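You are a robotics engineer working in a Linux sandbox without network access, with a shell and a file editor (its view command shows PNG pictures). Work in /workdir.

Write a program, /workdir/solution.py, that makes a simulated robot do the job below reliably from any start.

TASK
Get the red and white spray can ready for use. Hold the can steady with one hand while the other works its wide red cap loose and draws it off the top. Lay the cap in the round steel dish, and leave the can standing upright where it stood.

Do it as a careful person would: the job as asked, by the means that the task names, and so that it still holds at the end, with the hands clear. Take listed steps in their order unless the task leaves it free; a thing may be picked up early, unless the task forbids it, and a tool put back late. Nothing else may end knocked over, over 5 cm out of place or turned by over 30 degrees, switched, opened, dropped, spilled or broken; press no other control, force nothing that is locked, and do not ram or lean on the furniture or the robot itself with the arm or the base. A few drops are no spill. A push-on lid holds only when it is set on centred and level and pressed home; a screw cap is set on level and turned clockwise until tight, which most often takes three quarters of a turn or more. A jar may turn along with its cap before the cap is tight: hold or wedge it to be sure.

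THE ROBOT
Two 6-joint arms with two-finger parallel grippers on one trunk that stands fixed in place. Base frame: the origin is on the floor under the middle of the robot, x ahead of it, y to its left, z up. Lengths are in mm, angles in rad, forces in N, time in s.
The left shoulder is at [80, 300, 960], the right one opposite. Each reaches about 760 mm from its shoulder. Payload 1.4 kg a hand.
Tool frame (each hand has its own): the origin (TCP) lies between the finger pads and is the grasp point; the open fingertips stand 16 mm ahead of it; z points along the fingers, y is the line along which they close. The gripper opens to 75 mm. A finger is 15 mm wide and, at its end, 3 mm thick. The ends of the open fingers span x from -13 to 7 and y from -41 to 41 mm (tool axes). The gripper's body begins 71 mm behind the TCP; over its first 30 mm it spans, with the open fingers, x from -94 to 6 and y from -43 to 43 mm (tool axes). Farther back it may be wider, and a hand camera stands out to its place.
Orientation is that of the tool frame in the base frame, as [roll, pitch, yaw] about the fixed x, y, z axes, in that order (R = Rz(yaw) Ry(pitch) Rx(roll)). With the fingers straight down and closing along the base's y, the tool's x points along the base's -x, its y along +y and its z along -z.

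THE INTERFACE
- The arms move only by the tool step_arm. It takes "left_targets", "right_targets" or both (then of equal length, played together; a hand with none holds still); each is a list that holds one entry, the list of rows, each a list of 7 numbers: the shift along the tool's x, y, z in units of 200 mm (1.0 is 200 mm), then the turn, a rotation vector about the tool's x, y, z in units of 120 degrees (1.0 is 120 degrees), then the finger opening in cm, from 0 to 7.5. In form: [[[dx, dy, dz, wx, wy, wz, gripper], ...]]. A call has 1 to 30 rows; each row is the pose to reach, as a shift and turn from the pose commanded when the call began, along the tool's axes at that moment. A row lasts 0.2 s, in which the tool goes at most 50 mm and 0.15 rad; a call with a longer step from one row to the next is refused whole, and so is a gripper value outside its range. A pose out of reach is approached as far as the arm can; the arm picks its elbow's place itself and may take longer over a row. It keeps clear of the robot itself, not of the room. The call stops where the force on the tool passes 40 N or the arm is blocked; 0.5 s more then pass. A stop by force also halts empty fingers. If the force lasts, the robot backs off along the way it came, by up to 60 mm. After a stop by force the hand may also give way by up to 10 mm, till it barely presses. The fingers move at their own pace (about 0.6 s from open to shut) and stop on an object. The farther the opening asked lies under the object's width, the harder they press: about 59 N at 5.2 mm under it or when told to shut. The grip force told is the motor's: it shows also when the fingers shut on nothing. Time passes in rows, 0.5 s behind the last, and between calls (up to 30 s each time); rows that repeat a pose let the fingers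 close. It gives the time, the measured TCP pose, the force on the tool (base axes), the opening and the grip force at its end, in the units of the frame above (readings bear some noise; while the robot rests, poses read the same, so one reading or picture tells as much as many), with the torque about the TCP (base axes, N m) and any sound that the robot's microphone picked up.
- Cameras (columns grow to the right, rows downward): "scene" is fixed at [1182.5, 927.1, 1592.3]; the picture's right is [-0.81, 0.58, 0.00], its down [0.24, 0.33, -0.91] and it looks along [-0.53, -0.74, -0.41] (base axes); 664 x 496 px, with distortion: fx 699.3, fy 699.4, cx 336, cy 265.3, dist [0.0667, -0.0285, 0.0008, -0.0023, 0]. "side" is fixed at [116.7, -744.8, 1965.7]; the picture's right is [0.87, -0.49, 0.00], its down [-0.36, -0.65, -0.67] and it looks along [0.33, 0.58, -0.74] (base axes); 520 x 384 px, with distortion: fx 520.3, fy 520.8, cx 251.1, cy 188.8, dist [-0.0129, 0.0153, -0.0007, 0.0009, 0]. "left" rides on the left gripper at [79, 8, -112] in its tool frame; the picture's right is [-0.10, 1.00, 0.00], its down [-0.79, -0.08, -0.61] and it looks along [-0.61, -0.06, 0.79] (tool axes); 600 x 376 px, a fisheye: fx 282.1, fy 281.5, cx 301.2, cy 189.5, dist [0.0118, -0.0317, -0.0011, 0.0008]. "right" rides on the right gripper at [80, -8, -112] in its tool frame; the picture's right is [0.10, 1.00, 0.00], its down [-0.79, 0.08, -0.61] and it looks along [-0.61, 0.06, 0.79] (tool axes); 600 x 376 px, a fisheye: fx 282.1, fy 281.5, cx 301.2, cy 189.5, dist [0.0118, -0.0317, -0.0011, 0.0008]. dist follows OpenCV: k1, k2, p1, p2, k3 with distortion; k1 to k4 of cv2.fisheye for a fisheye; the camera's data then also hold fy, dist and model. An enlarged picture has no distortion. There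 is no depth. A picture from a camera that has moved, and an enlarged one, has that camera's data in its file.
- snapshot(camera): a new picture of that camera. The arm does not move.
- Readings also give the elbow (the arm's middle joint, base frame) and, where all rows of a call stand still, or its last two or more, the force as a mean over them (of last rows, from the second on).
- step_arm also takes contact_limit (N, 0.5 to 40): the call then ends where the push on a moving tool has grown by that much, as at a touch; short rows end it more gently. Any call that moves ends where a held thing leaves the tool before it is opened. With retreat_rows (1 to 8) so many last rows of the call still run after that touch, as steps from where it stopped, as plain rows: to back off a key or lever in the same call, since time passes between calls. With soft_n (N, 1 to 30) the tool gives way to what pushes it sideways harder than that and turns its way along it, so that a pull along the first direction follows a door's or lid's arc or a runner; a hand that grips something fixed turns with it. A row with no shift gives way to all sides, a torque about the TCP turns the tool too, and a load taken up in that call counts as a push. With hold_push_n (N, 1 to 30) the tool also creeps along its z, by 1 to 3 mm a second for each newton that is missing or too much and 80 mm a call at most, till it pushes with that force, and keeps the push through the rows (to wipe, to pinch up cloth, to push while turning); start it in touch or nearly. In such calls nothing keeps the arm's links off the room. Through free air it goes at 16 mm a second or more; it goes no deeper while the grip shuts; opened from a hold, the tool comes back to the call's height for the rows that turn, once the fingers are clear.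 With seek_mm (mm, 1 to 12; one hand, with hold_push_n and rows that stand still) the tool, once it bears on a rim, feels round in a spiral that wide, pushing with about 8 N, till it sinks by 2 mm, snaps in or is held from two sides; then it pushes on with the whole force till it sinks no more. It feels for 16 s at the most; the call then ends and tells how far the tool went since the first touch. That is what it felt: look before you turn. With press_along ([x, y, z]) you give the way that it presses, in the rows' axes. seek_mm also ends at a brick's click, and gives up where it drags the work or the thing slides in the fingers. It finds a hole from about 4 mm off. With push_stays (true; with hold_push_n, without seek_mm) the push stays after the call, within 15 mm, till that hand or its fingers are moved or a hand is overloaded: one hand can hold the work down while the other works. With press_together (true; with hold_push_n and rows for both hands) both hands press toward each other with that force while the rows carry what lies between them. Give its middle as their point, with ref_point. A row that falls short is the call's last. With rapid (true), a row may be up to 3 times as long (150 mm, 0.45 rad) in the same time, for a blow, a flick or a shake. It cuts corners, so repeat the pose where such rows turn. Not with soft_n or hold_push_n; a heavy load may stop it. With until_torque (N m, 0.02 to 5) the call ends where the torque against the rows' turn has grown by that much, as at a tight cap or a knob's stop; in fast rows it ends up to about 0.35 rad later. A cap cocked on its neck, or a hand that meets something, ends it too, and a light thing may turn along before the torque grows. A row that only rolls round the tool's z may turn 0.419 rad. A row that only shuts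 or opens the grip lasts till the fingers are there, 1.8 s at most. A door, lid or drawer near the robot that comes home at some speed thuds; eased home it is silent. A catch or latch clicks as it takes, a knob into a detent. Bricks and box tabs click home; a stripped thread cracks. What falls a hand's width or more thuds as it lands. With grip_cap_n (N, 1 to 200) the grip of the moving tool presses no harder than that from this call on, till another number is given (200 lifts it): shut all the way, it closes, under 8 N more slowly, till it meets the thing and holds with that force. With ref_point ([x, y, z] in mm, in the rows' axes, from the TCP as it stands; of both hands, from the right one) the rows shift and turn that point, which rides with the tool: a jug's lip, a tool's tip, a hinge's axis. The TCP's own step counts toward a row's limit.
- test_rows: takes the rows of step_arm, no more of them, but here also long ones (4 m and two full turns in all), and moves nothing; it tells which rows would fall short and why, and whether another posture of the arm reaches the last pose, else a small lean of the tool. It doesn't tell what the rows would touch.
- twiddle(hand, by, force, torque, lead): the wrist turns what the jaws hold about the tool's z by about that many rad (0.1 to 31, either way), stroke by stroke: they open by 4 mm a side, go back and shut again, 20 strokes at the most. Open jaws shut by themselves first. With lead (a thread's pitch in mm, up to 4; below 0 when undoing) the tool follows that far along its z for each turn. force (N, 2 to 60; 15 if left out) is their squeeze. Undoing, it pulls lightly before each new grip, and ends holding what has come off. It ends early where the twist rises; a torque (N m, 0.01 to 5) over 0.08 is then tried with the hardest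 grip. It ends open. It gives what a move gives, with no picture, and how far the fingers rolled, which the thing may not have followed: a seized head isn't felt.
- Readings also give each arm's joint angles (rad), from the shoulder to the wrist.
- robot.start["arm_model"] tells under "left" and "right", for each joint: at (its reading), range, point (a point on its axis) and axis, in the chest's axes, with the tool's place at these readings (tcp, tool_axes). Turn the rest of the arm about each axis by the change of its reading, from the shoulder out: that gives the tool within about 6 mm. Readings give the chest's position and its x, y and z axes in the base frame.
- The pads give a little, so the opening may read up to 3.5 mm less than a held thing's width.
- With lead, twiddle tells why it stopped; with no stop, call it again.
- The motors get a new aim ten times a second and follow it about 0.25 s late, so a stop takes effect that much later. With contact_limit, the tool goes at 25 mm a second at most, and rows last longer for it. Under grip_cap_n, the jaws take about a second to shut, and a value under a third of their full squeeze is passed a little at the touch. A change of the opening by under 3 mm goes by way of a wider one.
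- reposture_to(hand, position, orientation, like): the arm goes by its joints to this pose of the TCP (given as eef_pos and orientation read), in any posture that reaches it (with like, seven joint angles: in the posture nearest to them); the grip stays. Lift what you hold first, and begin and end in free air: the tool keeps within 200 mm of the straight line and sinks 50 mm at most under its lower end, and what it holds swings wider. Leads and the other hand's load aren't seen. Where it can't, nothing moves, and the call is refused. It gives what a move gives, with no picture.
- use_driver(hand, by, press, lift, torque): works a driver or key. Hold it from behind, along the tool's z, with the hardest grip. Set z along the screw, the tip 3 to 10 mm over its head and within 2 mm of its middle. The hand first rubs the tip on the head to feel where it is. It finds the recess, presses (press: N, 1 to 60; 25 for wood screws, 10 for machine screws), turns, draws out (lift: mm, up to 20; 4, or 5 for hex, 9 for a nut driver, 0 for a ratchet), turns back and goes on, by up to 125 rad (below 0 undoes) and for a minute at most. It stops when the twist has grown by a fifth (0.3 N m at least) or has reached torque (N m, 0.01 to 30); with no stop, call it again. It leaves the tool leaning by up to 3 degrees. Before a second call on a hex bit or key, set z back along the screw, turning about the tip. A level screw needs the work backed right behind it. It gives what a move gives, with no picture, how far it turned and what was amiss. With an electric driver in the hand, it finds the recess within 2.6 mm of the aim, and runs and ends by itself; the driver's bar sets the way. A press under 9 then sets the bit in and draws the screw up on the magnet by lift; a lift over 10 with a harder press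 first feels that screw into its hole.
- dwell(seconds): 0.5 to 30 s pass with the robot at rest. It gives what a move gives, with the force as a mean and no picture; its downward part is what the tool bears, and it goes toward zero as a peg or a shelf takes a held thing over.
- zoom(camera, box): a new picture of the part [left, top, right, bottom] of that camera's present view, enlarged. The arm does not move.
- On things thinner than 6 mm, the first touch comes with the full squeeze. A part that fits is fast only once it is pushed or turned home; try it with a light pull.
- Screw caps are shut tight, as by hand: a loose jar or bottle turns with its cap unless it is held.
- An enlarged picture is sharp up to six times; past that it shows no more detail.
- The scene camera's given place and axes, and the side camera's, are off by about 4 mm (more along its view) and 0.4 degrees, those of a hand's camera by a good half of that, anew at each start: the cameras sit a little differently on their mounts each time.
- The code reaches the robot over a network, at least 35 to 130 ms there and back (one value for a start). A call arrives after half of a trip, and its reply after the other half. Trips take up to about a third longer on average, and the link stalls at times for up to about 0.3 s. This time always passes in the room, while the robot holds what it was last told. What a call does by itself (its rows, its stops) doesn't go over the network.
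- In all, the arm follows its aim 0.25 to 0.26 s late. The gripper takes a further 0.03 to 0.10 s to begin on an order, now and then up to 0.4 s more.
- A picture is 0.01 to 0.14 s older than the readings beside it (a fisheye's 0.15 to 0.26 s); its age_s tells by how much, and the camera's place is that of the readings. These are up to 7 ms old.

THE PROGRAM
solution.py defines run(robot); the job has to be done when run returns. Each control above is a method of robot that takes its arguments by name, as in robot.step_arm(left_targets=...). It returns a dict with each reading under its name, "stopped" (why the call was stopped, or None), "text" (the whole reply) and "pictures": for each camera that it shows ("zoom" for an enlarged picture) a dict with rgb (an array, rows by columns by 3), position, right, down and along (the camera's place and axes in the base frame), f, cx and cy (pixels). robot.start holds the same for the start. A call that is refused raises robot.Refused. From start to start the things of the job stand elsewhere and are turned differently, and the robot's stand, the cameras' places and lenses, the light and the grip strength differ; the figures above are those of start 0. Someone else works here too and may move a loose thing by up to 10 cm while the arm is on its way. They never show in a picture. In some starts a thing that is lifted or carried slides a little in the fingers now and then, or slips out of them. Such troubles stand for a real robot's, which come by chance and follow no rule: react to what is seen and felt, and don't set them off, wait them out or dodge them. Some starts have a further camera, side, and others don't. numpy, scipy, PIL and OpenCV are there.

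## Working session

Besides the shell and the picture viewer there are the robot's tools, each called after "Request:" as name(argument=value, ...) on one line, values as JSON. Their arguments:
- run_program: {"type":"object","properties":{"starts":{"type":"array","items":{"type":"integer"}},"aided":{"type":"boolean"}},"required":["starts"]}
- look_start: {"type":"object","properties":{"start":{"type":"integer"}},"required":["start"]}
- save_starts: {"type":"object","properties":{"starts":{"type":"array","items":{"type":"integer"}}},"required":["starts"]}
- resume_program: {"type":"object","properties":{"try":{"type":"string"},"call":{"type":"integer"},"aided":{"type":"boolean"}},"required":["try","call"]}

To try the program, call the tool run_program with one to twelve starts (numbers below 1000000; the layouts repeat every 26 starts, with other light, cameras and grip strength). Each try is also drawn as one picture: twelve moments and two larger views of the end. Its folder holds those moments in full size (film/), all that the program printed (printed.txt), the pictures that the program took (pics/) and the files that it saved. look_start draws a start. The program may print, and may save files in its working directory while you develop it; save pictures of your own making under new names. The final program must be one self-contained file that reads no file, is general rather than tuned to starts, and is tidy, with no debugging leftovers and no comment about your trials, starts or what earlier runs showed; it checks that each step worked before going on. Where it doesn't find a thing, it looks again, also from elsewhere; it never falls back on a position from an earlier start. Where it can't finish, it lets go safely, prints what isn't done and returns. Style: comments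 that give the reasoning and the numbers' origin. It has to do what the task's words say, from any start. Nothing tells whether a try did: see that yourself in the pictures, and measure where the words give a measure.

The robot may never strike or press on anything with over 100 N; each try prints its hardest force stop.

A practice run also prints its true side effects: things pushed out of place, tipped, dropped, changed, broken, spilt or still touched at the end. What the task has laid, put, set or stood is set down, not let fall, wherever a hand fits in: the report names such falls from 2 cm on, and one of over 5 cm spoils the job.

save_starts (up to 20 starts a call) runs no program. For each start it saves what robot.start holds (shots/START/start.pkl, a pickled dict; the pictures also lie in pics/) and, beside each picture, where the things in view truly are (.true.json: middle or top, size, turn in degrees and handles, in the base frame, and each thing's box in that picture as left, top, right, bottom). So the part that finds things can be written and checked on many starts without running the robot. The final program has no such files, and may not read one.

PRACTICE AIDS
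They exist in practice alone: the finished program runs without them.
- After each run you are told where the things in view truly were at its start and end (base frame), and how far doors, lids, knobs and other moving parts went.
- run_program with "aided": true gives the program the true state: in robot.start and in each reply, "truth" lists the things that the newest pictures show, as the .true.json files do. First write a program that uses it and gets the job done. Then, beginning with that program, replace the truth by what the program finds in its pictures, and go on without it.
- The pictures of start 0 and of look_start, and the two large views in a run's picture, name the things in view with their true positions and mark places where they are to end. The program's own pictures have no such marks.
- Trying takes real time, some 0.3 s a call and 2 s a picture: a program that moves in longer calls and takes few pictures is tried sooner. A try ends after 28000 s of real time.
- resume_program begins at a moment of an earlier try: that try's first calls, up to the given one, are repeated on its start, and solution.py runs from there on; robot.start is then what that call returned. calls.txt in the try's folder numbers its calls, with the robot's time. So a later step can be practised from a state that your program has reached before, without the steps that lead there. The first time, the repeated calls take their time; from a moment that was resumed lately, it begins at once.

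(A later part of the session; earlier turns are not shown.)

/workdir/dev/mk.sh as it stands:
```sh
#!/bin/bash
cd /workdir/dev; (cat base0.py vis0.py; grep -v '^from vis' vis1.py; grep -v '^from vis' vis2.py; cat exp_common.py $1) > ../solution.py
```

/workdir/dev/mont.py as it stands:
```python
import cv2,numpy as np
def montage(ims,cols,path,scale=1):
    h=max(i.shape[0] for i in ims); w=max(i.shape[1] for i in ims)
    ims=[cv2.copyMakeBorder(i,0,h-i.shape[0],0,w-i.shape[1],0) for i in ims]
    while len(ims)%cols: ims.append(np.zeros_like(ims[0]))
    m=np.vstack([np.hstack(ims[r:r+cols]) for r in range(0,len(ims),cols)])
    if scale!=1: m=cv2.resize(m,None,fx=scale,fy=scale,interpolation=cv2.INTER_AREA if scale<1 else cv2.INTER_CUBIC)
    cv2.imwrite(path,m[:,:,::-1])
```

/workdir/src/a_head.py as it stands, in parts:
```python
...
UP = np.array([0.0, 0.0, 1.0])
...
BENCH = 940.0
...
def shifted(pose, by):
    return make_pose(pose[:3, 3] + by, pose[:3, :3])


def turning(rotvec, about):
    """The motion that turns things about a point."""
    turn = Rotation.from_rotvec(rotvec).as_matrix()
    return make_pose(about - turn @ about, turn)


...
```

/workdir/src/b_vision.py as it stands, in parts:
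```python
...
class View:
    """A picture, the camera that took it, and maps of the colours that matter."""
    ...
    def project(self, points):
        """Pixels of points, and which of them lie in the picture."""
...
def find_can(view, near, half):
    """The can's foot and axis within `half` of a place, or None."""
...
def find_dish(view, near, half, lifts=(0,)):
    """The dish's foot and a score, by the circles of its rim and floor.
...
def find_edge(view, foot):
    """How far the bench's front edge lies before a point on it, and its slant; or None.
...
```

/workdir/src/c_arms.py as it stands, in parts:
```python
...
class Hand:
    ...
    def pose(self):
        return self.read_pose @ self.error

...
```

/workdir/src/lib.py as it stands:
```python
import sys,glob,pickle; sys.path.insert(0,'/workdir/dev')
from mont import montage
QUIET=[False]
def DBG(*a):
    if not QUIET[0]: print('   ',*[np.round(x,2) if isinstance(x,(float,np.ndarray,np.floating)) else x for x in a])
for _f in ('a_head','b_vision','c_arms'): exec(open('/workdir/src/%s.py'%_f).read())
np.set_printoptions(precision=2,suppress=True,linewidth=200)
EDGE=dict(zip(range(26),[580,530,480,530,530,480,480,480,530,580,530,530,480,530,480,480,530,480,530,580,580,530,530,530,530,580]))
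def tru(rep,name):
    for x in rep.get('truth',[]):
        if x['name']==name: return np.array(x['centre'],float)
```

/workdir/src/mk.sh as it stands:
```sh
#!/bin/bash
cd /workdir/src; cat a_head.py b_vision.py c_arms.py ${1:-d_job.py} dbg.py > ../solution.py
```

View /workdir/pics/g.png

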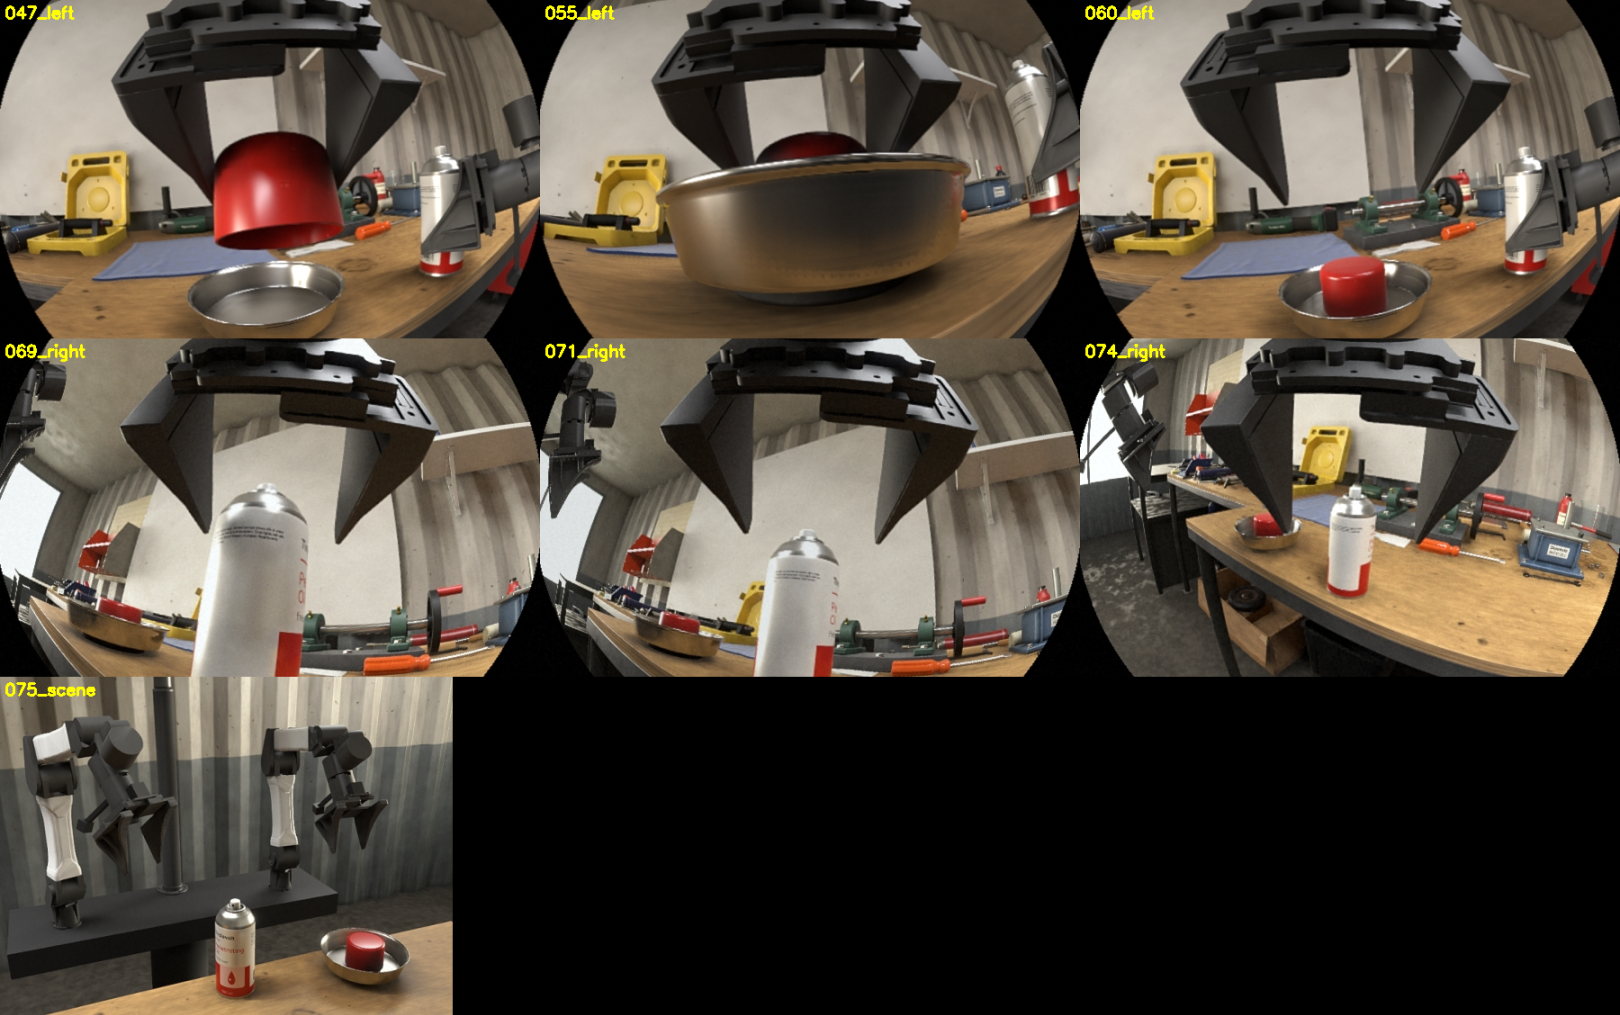

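```bash
cd /workdir/src; cat > t_dish.py <<'EOF'
exec(open('lib.py').read()); QUIET[0]=True
ims=[]
for f in sorted(glob.glob('/workdir/runs/012_*/s01_right.pkl'))+sorted(glob.glob('/workdir/runs/013_*/s02_right.pkl')):
    s=int(f.split('start')[1].split('/')[0]); r=pickle.load(open(f,'rb')); v=View(r['pictures']['right']); c=tru(r,'lid')-[0,0,153]
    foot,axis=find_can(v,c,(130,130,54)); M=turning(np.cross(axis,UP),foot); v.pose=M@v.pose; v.pose[2,3]+=BENCH-foot[2]; foot[2]=BENCH
    e=find_edge(v,foot); v.pose=shifted(turning(-e[1]*UP,foot)@v.pose,c-foot)
    d,sc=find_dish(v,(c[0]-e[0]+150,c[1]+100),(130,400)); t=tru(r,'steel parts dish')
    print(s,'edge err',e[0]-(c[0]-EDGE[s%26]),d,t,round(sc,2))
    im=r['pictures']['right']['rgb'].copy(); P=d+np.array([[74*np.cos(a),74*np.sin(a),42] for a in np.arange(48)/48*6.283])
    for u in v.project(P)[0]: cv2.circle(im,tuple(int(round(x)) for x in u),1,(0,255,0),-1)
    ims.append(im[::-1,::-1][80:330,:330].copy())
montage(ims,5,'/workdir/pics/g.png',1)
EOF
python3 t_dish.py
```

```text
1 edge err 2.0 [646.5 179.  940. ] [645. 185. 961.] 0.57
10 edge err 3.0 [630.5 114.5 940. ] [635. 119. 961.] 0.51
20 edge err 1.0 [ 832.5 -474.   940. ] [744. -34. 961.] 0.49
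23 edge err 0.0 [611.  94. 940.] [611.  95. 961.] 0.63
3 edge err 2.0 [611.5  64.  940. ] [613.  65. 961.] 0.67
4 edge err 1.0 [617.5 143.5 940. ] [625. 156. 961.] 0.43
6 edge err 6.0 [567.5  37.5 940. ] [570.  34. 961.] 0.48
8 edge err 1.0 [ 807.5 -135.5  940. ] [662.  73. 961.] 0.43
1 edge err 2.0 [644. 179. 940.] [645. 185. 961.] 0.6
13 edge err 0.0 [551.  371.5 940. ] [613. 168. 961.] 0.48
```

View /workdir/pics/g.png

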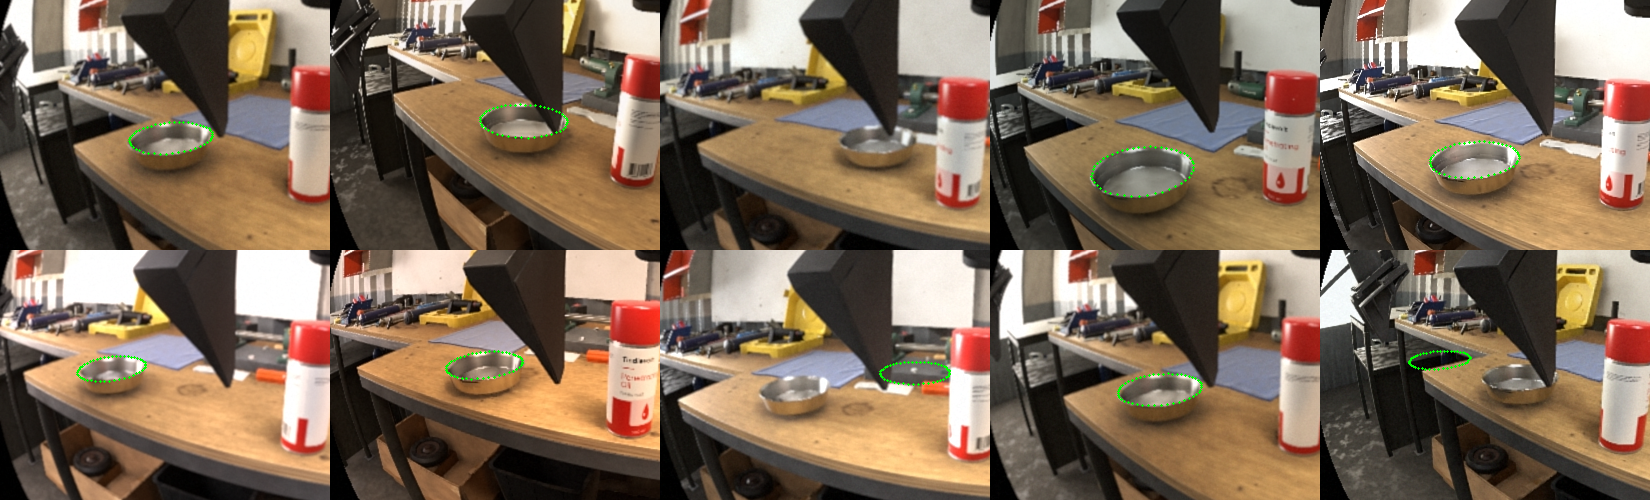

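```bash
cd /workdir/src && wc -l *.py mk.sh && cat a_head.py b_vision.py
```

```text
   76 a_head.py
  293 b_vision.py
  137 c_arms.py
  386 d_job.py
   31 dbg.py
   11 lib.py
   12 t_dish.py
   16 t_over.py
   12 t_plan.py
   13 x_over.py
    2 mk.sh
  989 total
"""Draw the cap off the spray can, lay it in the steel dish, leave the can where it stood.

The right hand holds the can and the left hand takes the cap. The arms cannot reach down on
the can from above, so both come in nearly level. The fingers are tall plates, and the two
hands clear each other only when the right one grips near the can's foot. Its camera then hangs
lower than the bench top, which is possible only near the front edge. A can that stands farther
in, or beyond the left hand's reach, is therefore set at the edge first and put back afterwards.

Lengths are in mm and angles in rad, in the base frame. A pose is a 4 x 4 matrix.
"""
import cv2
import numpy as np
from scipy.ndimage import maximum_filter1d
from scipy.spatial.transform import Rotation

DEG = np.pi / 180
UP = np.array([0.0, 0.0, 1.0])

# The workplace, as measured. Heights of things count from the bench top.
BENCH = 940.0
BENCH_THICKNESS = 20.0
CAN_RADIUS = 32.5
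CAP_BOTTOM, CAP_TOP = 130.0, 175.0
DISH_RADIUS, DISH_RIM = 74.0, 42.0
DISH_FLOOR_RADIUS, DISH_FLOOR = 62.0, 14.0


class Trouble(Exception):
    """A step did not work."""


def unit(v):
    return v / np.linalg.norm(v, axis=-1, keepdims=True)


def heading(v):
    return np.arctan2(v[1], v[0])


def level(azimuth):
    return np.array([np.cos(azimuth), np.sin(azimuth), 0.0])


def make_pose(position, axes):
    pose = np.eye(4)
    pose[:3, :3], pose[:3, 3] = axes, position
    return pose


def shifted(pose, by):
    return make_pose(pose[:3, 3] + by, pose[:3, :3])


def turning(rotvec, about):
    """The motion that turns things about a point."""
    turn = Rotation.from_rotvec(rotvec).as_matrix()
    return make_pose(about - turn @ about, turn)


def apply(pose, point):
    return pose[:3, :3] @ point + pose[:3, 3]


def facing(spot, azimuth, short, height, pitch):
    """A hand that points at a spot on the bench from `short` before it, its jaws side by side."""
    z = level(azimuth) * np.cos(pitch) - UP * np.sin(pitch)
    y = np.cross(UP, level(azimuth))
    position = np.r_[spot[:2], BENCH + height] - short * level(azimuth)
    return make_pose(position, np.column_stack([np.cross(y, z), y, z]))


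def grid(middle, half, step):
    """Points that fill a box."""
    ticks = [m + step * np.arange(-(h // step), h // step + 1) for m, h in zip(middle, half)]
    return np.stack(np.meshgrid(*ticks, indexing="ij"), -1).reshape(-1, 3)


# ---------------------------------------------------------------------------------------------
# Seeing
# ---------------------------------------------------------------------------------------------

class View:
    """A picture, the camera that took it, and maps of the colours that matter."""

    def __init__(self, picture):
        u, _, vt = np.linalg.svd(np.array([picture[k] for k in ("right", "down", "along")], float))
        self.pose = make_pose(picture["position"], (u @ vt).T)
        self.focal = np.array([picture["f"], picture.get("fy", picture["f"])])
        self.centre = np.array([picture["cx"], picture["cy"]]) - 0.5
        self.dist = picture.get("dist")
        self.fisheye = picture.get("model") == "fisheye"

        self.rgb = cv2.GaussianBlur(np.asarray(picture["rgb"], np.float32), (0, 0), 0.7)
        r, g, b = np.moveaxis(self.rgb, -1, 0)
        top, low = self.rgb.max(-1), self.rgb.min(-1)
        # Wood falls evenly from red through green to blue (1 : 0.78 : 0.55); the paint drops at
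        # once (1 : 0.26 : 0.26). So r - 2g + b is near zero on wood under any light.
        self.redness = np.minimum(r - g, r - 2 * g + b)
        self.red = np.clip((self.redness / (r + 15) - 0.2) / 0.3, 0, 1)
        self.pale = (np.clip((0.45 - (top - low) / (top + 1)) / 0.15, 0, 1)
                     * np.clip((top - 50) / 40, 0, 1))
        self.wood = np.clip(((r - b) / (r + 30) - 0.12) / 0.15, 0, 1) * (1 - self.red)

    @property
    def position(self):
        return self.pose[:3, 3]

    def project(self, points):
        """Pixels of points, and which of them lie in the picture."""
        x, y, z = np.moveaxis((points - self.position) @ self.pose[:3, :3], -1, 0)
        radius = np.maximum(np.hypot(x, y), 1e-9)
        angle = np.arctan2(radius, z)
        # The lens formulas hold only within the field of view.
        ahead = angle < (1.05 if self.fisheye else 0.85)
        if self.fisheye:
            gain = angle * np.polyval([*self.dist[::-1], 1], angle ** 2) / radius
            a, b = x * gain, y * gain
        else:
            z = np.where(ahead, z, 1e9)
            a, b = x / z, y / z
            if self.dist is not None:
                k1, k2, p1, p2, k3 = self.dist
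                r2 = a * a + b * b
                gain = np.polyval([k3, k2, k1, 1], r2)
                a, b = (a * gain + 2 * p1 * a * b + p2 * (r2 + 2 * a * a),
                        b * gain + p1 * (r2 + 2 * b * b) + 2 * p2 * a * b)
        pixels = np.stack([a, b], -1) * self.focal + self.centre
        inside = ((pixels >= 0) & (pixels <= np.array(self.rgb.shape[1::-1]) - 1)).all(-1)
        return pixels, ahead & inside

    def sample(self, image, points):
        """What an image shows at a table of points, and which of them are in view."""
        pixels, seen = self.project(points)
        pixels = pixels.astype(np.float32)
        # cv2.remap takes fewer than 32768 rows at a time.
        parts = [cv2.remap(image, pixels[i:i + 30000], None, cv2.INTER_LINEAR,
                           borderMode=cv2.BORDER_REPLICATE) for i in range(0, len(pixels), 30000)]
        return np.concatenate(parts), seen

    def share(self, image, feet, angles, heights, radius, unseen=0.0):
        """Mean of an image over a patch of an upright cylinder, for each foot point.

        The angles, in degrees, count from the side that faces the camera.
        """
        front = unit((self.position - feet) * [1, 1, 0])[:, None]
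        angle, height = (m.reshape(1, -1, 1) for m in np.meshgrid(np.radians(angles), heights))
        around = np.cos(angle) * front + np.sin(angle) * np.cross(UP, front)
        value, seen = self.sample(image, feet[:, None] + radius * around + height * UP)
        return np.where(seen, value, unseen).mean(1)


def can_likeness(view, feet):
    """For each foot point, 0 to 1: red on top of white, and red neither wider nor higher."""
    cap = view.share(view.red, feet, [-55, -25, 0, 25, 55], [135, 152, 169], 33)
    score = np.zeros(len(feet))
    feet = feet[cap > 0.2]
    if len(feet):
        body = view.share(view.pale, feet, [-50, -20, 20, 50], [90, 108, 122], 33, unseen=0.3)
        beside = view.share(view.red, feet, [-90, 90], [135, 152, 169], 41)
        above = view.share(view.red, feet, [-30, 0, 30, 150, 180, 210], [184], 33)
        score[cap > 0.2] = cap[cap > 0.2] * body * (1 - 0.6 * beside) * (1 - 0.3 * above)
    return score


def can_outline(view, foot, axis):
    """Points on the can's outline, their outward normals and weights, and which bound red."""
    offset = view.position - foot
    eye_height = offset @ axis
    reach = np.linalg.norm(offset - eye_height * axis)
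    front = unit(offset - eye_height * axis)
    across = np.cross(axis, front)
    rows = []

    def sides(radius, heights, weight, red):
        for sign in (-1, 1):
            normal = radius / reach * front + sign * np.sqrt(1 - (radius / reach) ** 2) * across
            rows.extend((foot + radius * normal + h * axis, normal, weight, red) for h in heights)

    def arc(radius, height, middle, count, outward, weight):
        for angle in np.radians(middle + np.linspace(-60, 60, count)):
            radial = np.cos(angle) * front + np.sin(angle) * across
            point = foot + radius * radial + height * axis
            normal = unit(np.cross(point - view.position, np.cross(axis, radial)))
            rows.append((point, normal * np.sign(normal @ axis) * outward, weight, True))

    # The cap tapers from radius 32.8 to a rounded top of 30.5. The label ends in a red band
    # 3.5 over the bench. Arcs weigh most, as they alone tell the height and the lean.
    sides(32.6, np.linspace(134, 147, 4), 0.8, True)
    sides(32.2, np.linspace(151, 168, 5), 0.8, True)
    arc(32.8, CAP_BOTTOM, 0, 11, -1, 1.5)
    arc(30.5, CAP_TOP, 180 if eye_height > CAP_TOP else 0, 9, 1, 1.2)
    sides(CAN_RADIUS, np.linspace(18, 120, 18), 0.4, False)
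    sides(CAN_RADIUS, (6, 9, 12), 0.8, True)
    arc(CAN_RADIUS, 3.5, 0, 9, -1, 2.0)
    return [np.array(column) for column in zip(*rows)]


def edge_profiles(view, points, normals, red, reach, pixel):
    """Across each outline point: offsets, edge strength, and how well red ends there."""
    step = max(pixel / 2, 0.25)
    count = int(np.ceil(reach / step)) + 2
    offsets = step * np.arange(-count, count + 1)
    lines = points[:, None] + normals[:, None] * offsets[:, None]
    colour, seen = view.sample(view.rgb, lines)
    redness, _ = view.sample(view.redness, lines)
    beyond, _ = view.sample(view.red, lines + normals[:, None] * (3 * pixel + 1))
    within, _ = view.sample(view.red, lines - normals[:, None] * (2 * pixel + 2))
    seen, beyond, within = seen[:, 2:-2], beyond[:, 2:-2], within[:, 2:-2]
    # Steps count relative to the brightness: a quarter of it, or 0.15 in redness, is a clear edge.
    bright = colour.max(-1)[:, 2:-2] + 30
    any_step = np.linalg.norm(colour[:, 4:] - colour[:, :-4], axis=-1) / (0.25 * bright)
    red_step = np.maximum(redness[:, :-4] - redness[:, 4:], 0) / (0.15 * bright)
    strength = np.where(red[:, None], red_step * (1 - 0.8 * beyond), any_step) * seen
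    return offsets[2:-2], strength, (within - 1.5 * beyond) * seen * red[:, None], seen


def best_change(offsets, strength, region, weights, slopes, prior, spread, pixel):
    """The change of pose that lays the outline on the most edges, by narrowing random search.

    Print on the label and things behind the can give many false edges, among which a plain
    descent would stick.
    """
    random = np.random.default_rng(0)
    step, span = offsets[1] - offsets[0], offsets[-1] / 5
    peaks = np.tanh(strength) * (strength >= maximum_filter1d(strength, 5, axis=1))
    # Draw changes in a measure in which one unit moves the outline by about 1 mm.
    metric = slopes.T @ slopes / len(slopes) + np.diag((3 / spread) ** 2)
    scale = np.linalg.cholesky(np.linalg.inv(metric)).T
    changes = np.vstack([np.zeros(5), random.normal(size=(6000, 5)) @ scale * span])
    for blur in np.geomspace(max(0.8 * span, pixel), max(0.7 * pixel, 0.4), 6):
        width = int(np.ceil(2 * blur / step))
        table = np.max([np.roll(peaks, k, 1) * np.exp(-0.5 * (k * step / blur) ** 2)
                        for k in range(-width, width + 1)], axis=0)
        table = (table + 0.7 * region) * weights[:, None]
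        index = np.rint((changes @ slopes.T - offsets[0]) / step).astype(int)
        score = table[np.arange(len(table)), index.clip(0, len(offsets) - 1)].sum(1)
        score -= 0.5 * (((changes - prior) / spread) ** 2).sum(1)
        best = changes[np.argsort(-score)[:60]]
        jitter = random.normal(size=(2400, 5)) @ scale * blur / 2
        changes = np.vstack([best, np.repeat(best, 40, 0) + jitter])
    return best[0]


def fit_can(view, guess, spread):
    """The can's foot and axis, and the share of its outline that lies on edges.

    `spread` tells how far x, y, z and the two leans may be from an upright can at `guess`.
    """
    start = state = np.r_[guess, 0.0, 0.0]
    for reach in (30, 16, 8, 4, 3):
        foot, axis = state[:3], unit(np.r_[state[3:], 1])
        points, normals, weights, red = can_outline(view, foot, axis)
        pixel = np.linalg.norm(points - view.position, axis=1).mean() / view.focal[0]
        offsets, strength, region, seen = edge_profiles(view, points, normals, red, reach, pixel)
        arms = points - foot
        slopes = np.c_[normals, normals[:, :2] * arms[:, 2:] - normals[:, 2:] * arms[:, :2]]
        prior = start - state
        change = best_change(offsets, strength, region, weights, slopes, prior, spread, pixel)
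        base, state = state, state + change

    # Polish on the nearest edges, placed to a part of a pixel.
    noise = max(0.6 * pixel, 0.4)
    rows = np.arange(len(points))
    peaks = strength * (strength >= maximum_filter1d(strength, 3, axis=1))
    for _ in range(3):
        nearness = np.exp(-0.5 * ((offsets - (slopes @ change)[:, None]) / (3 * noise)) ** 2)
        index = (peaks * nearness).argmax(1).clip(1, len(offsets) - 2)
        a, b, c = (strength[rows, index + k] for k in (-1, 0, 1))
        part = np.clip(0.5 * (a - c) / np.minimum(a - 2 * b + c, -1e-6), -1, 1)
        found = offsets[index] + part * (offsets[1] - offsets[0])
        miss = (found - slopes @ change) / (1.5 * noise)
        trust = (b > 0.25) * weights * np.tanh(b) / (noise * (1 + miss ** 2)) ** 2
        change = np.linalg.solve(slopes.T @ (slopes * trust[:, None]) + np.diag(spread ** -2.0),
                                 slopes.T @ (trust * found) + prior / spread ** 2)
    on_edge = (b > 0.25) & (abs(found - slopes @ change) < 2 * noise)
    state = base + change
    quality = on_edge.sum() / max(seen[:, len(offsets) // 2].sum(), len(points) / 2)
    return state[:3], unit(np.r_[state[3:], 1]), quality


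def find_can(view, near, half):
    """The can's foot and axis within `half` of a place, or None."""
    feet = grid(near, half, 6)
    score = can_likeness(view, feet)
    # A fixed camera is true enough to take the can as upright on the bench. A hand's is not.
    spread = np.array([30, 30, 30, 0.08, 0.08] if view.fisheye else [12, 12, 0.01, 1e-4, 1e-4])
    for _ in range(3):
        best = score.argmax()
        if score[best] < 0.25:
            break
        foot, axis, quality = fit_can(view, feet[best], spread)
        DBG('can', score[best], quality, foot, axis, feet[best])
        if quality > 0.5:
            return foot, axis
        score[np.linalg.norm(feet - feet[best], axis=1) < 50] = 0
    return None


def ring_scores(view, lines, xs, ys, height, radius, under_rim):
    """For each centre (x, y), -1 to 1: how well the picture's lines run along a level circle."""
    plane = np.stack(np.meshgrid(xs, ys, [height], indexing="ij"), -1)[:, :, 0]
    direction, seen = view.sample(lines, plane)
    direction = (direction @ [1, 1j]) * seen
    along_x, along_y = np.gradient(view.project(plane)[0] @ [1, 1j])
    step, total, count = xs[1] - xs[0], 0.0, 0.0
    for angle in np.arange(48) * 2 * np.pi / 48:
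        cos, sin = np.cos(angle), np.sin(angle)
        tangent = cos * along_y - sin * along_x
        match = -(direction * np.conj(tangent ** 2)).real / np.maximum(abs(tangent) ** 2, 1e-9)
        to_centre = np.array([[1, 0, -radius * sin / step], [0, 1, -radius * cos / step]])
        # A point inside the dish counts only if the line of sight clears the rim.
        radial = radius * np.array([cos, sin])
        rise = (view.position[:2] - plane[..., :2] - radial) / (view.position[2] - height)
        shown = np.linalg.norm(radial + under_rim * rise, axis=-1) <= DISH_RADIUS + 0.1
        total += shown * cv2.warpAffine(match.astype(np.float32), to_centre, match.shape[::-1])
        count += shown
    return total / np.maximum(count, 1)


def find_dish(view, near, half, lifts=(0,)):
    """The dish's foot and a score, by the circles of its rim and floor.

    Steel takes any colour from white to brown, so only its edges tell. `lifts` are the errors
    of height to allow for.
    """
    shade = np.log(view.rgb + 25)
    gx, gy = (cv2.Sobel(shade, cv2.CV_32F, *order) / 8 for order in ((1, 0), (0, 1)))
    tensor = np.dstack([t.sum(2) for t in (gx * gx - gy * gy, 2 * gx * gy, gx * gx + gy * gy)])
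    tensor = cv2.GaussianBlur(tensor, (0, 0), 1.0)
    # The doubled angle of the local gradient; it fades below 6 % a pixel, as in wood grain.
    lines = tensor[..., :2] / (tensor[..., 2:] + 0.06 ** 2)
    xs, ys = (near[k] + np.arange(-half[k] - DISH_RADIUS, half[k] + DISH_RADIUS, 2.5) for k in (0, 1))
    found = []
    for lift in lifts:
        base = BENCH + lift
        score = (0.7 * ring_scores(view, lines, xs, ys, base + DISH_RIM, DISH_RADIUS, 0)
                 + 0.3 * ring_scores(view, lines, xs, ys, base + DISH_FLOOR, DISH_FLOOR_RADIUS,
                                     DISH_RIM - DISH_FLOOR))
        i, j = np.unravel_index(score.argmax(), score.shape)
        found.append((np.array([xs[i], ys[j], base]), score[i, j]))
    DBG('dish', max(found, key=lambda item: item[1]))
    return max(found, key=lambda item: item[1])


def find_edge(view, foot):
    """How far the bench's front edge lies before a point on it, and its slant; or None.

    The edge is the straight line where wood gives way to the dark below. Seen from the robot's
    side that is the lower edge of the bench top.
    """
    distance = np.arange(20.0, 320.0, 2.0)[:, None, None]
    sideways = np.arange(-220.0, 221.0, 8.0)[None, :, None]
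    best, edge = 0.15, None
    for slant in np.arange(-9, 9.1, 1.0) * DEG:
        inward = level(slant)
        top = foot - distance * inward + sideways * np.cross(UP, inward)
        from_front = ((top - view.position) @ inward > 0)[..., None]
        rim = top - BENCH_THICKNESS * UP * from_front
        across = 3 * (inward + UP * from_front)
        inner, seen_inner = view.sample(view.wood, rim + across)
        outer, seen_outer = view.sample(view.wood, rim - across)
        surface = sum(view.sample(view.wood, top + d * inward)[0] for d in (8, 20, 40)) / 3
        score = ((inner - outer) * surface * seen_inner * seen_outer).mean(1)
        score = np.convolve(score, np.ones(3) / 3, "same")
        if score.max() > best:
            best, edge = score.max(), (distance.flat[score.argmax()], slant)
    DBG('edge', best, edge)
    return edge
```

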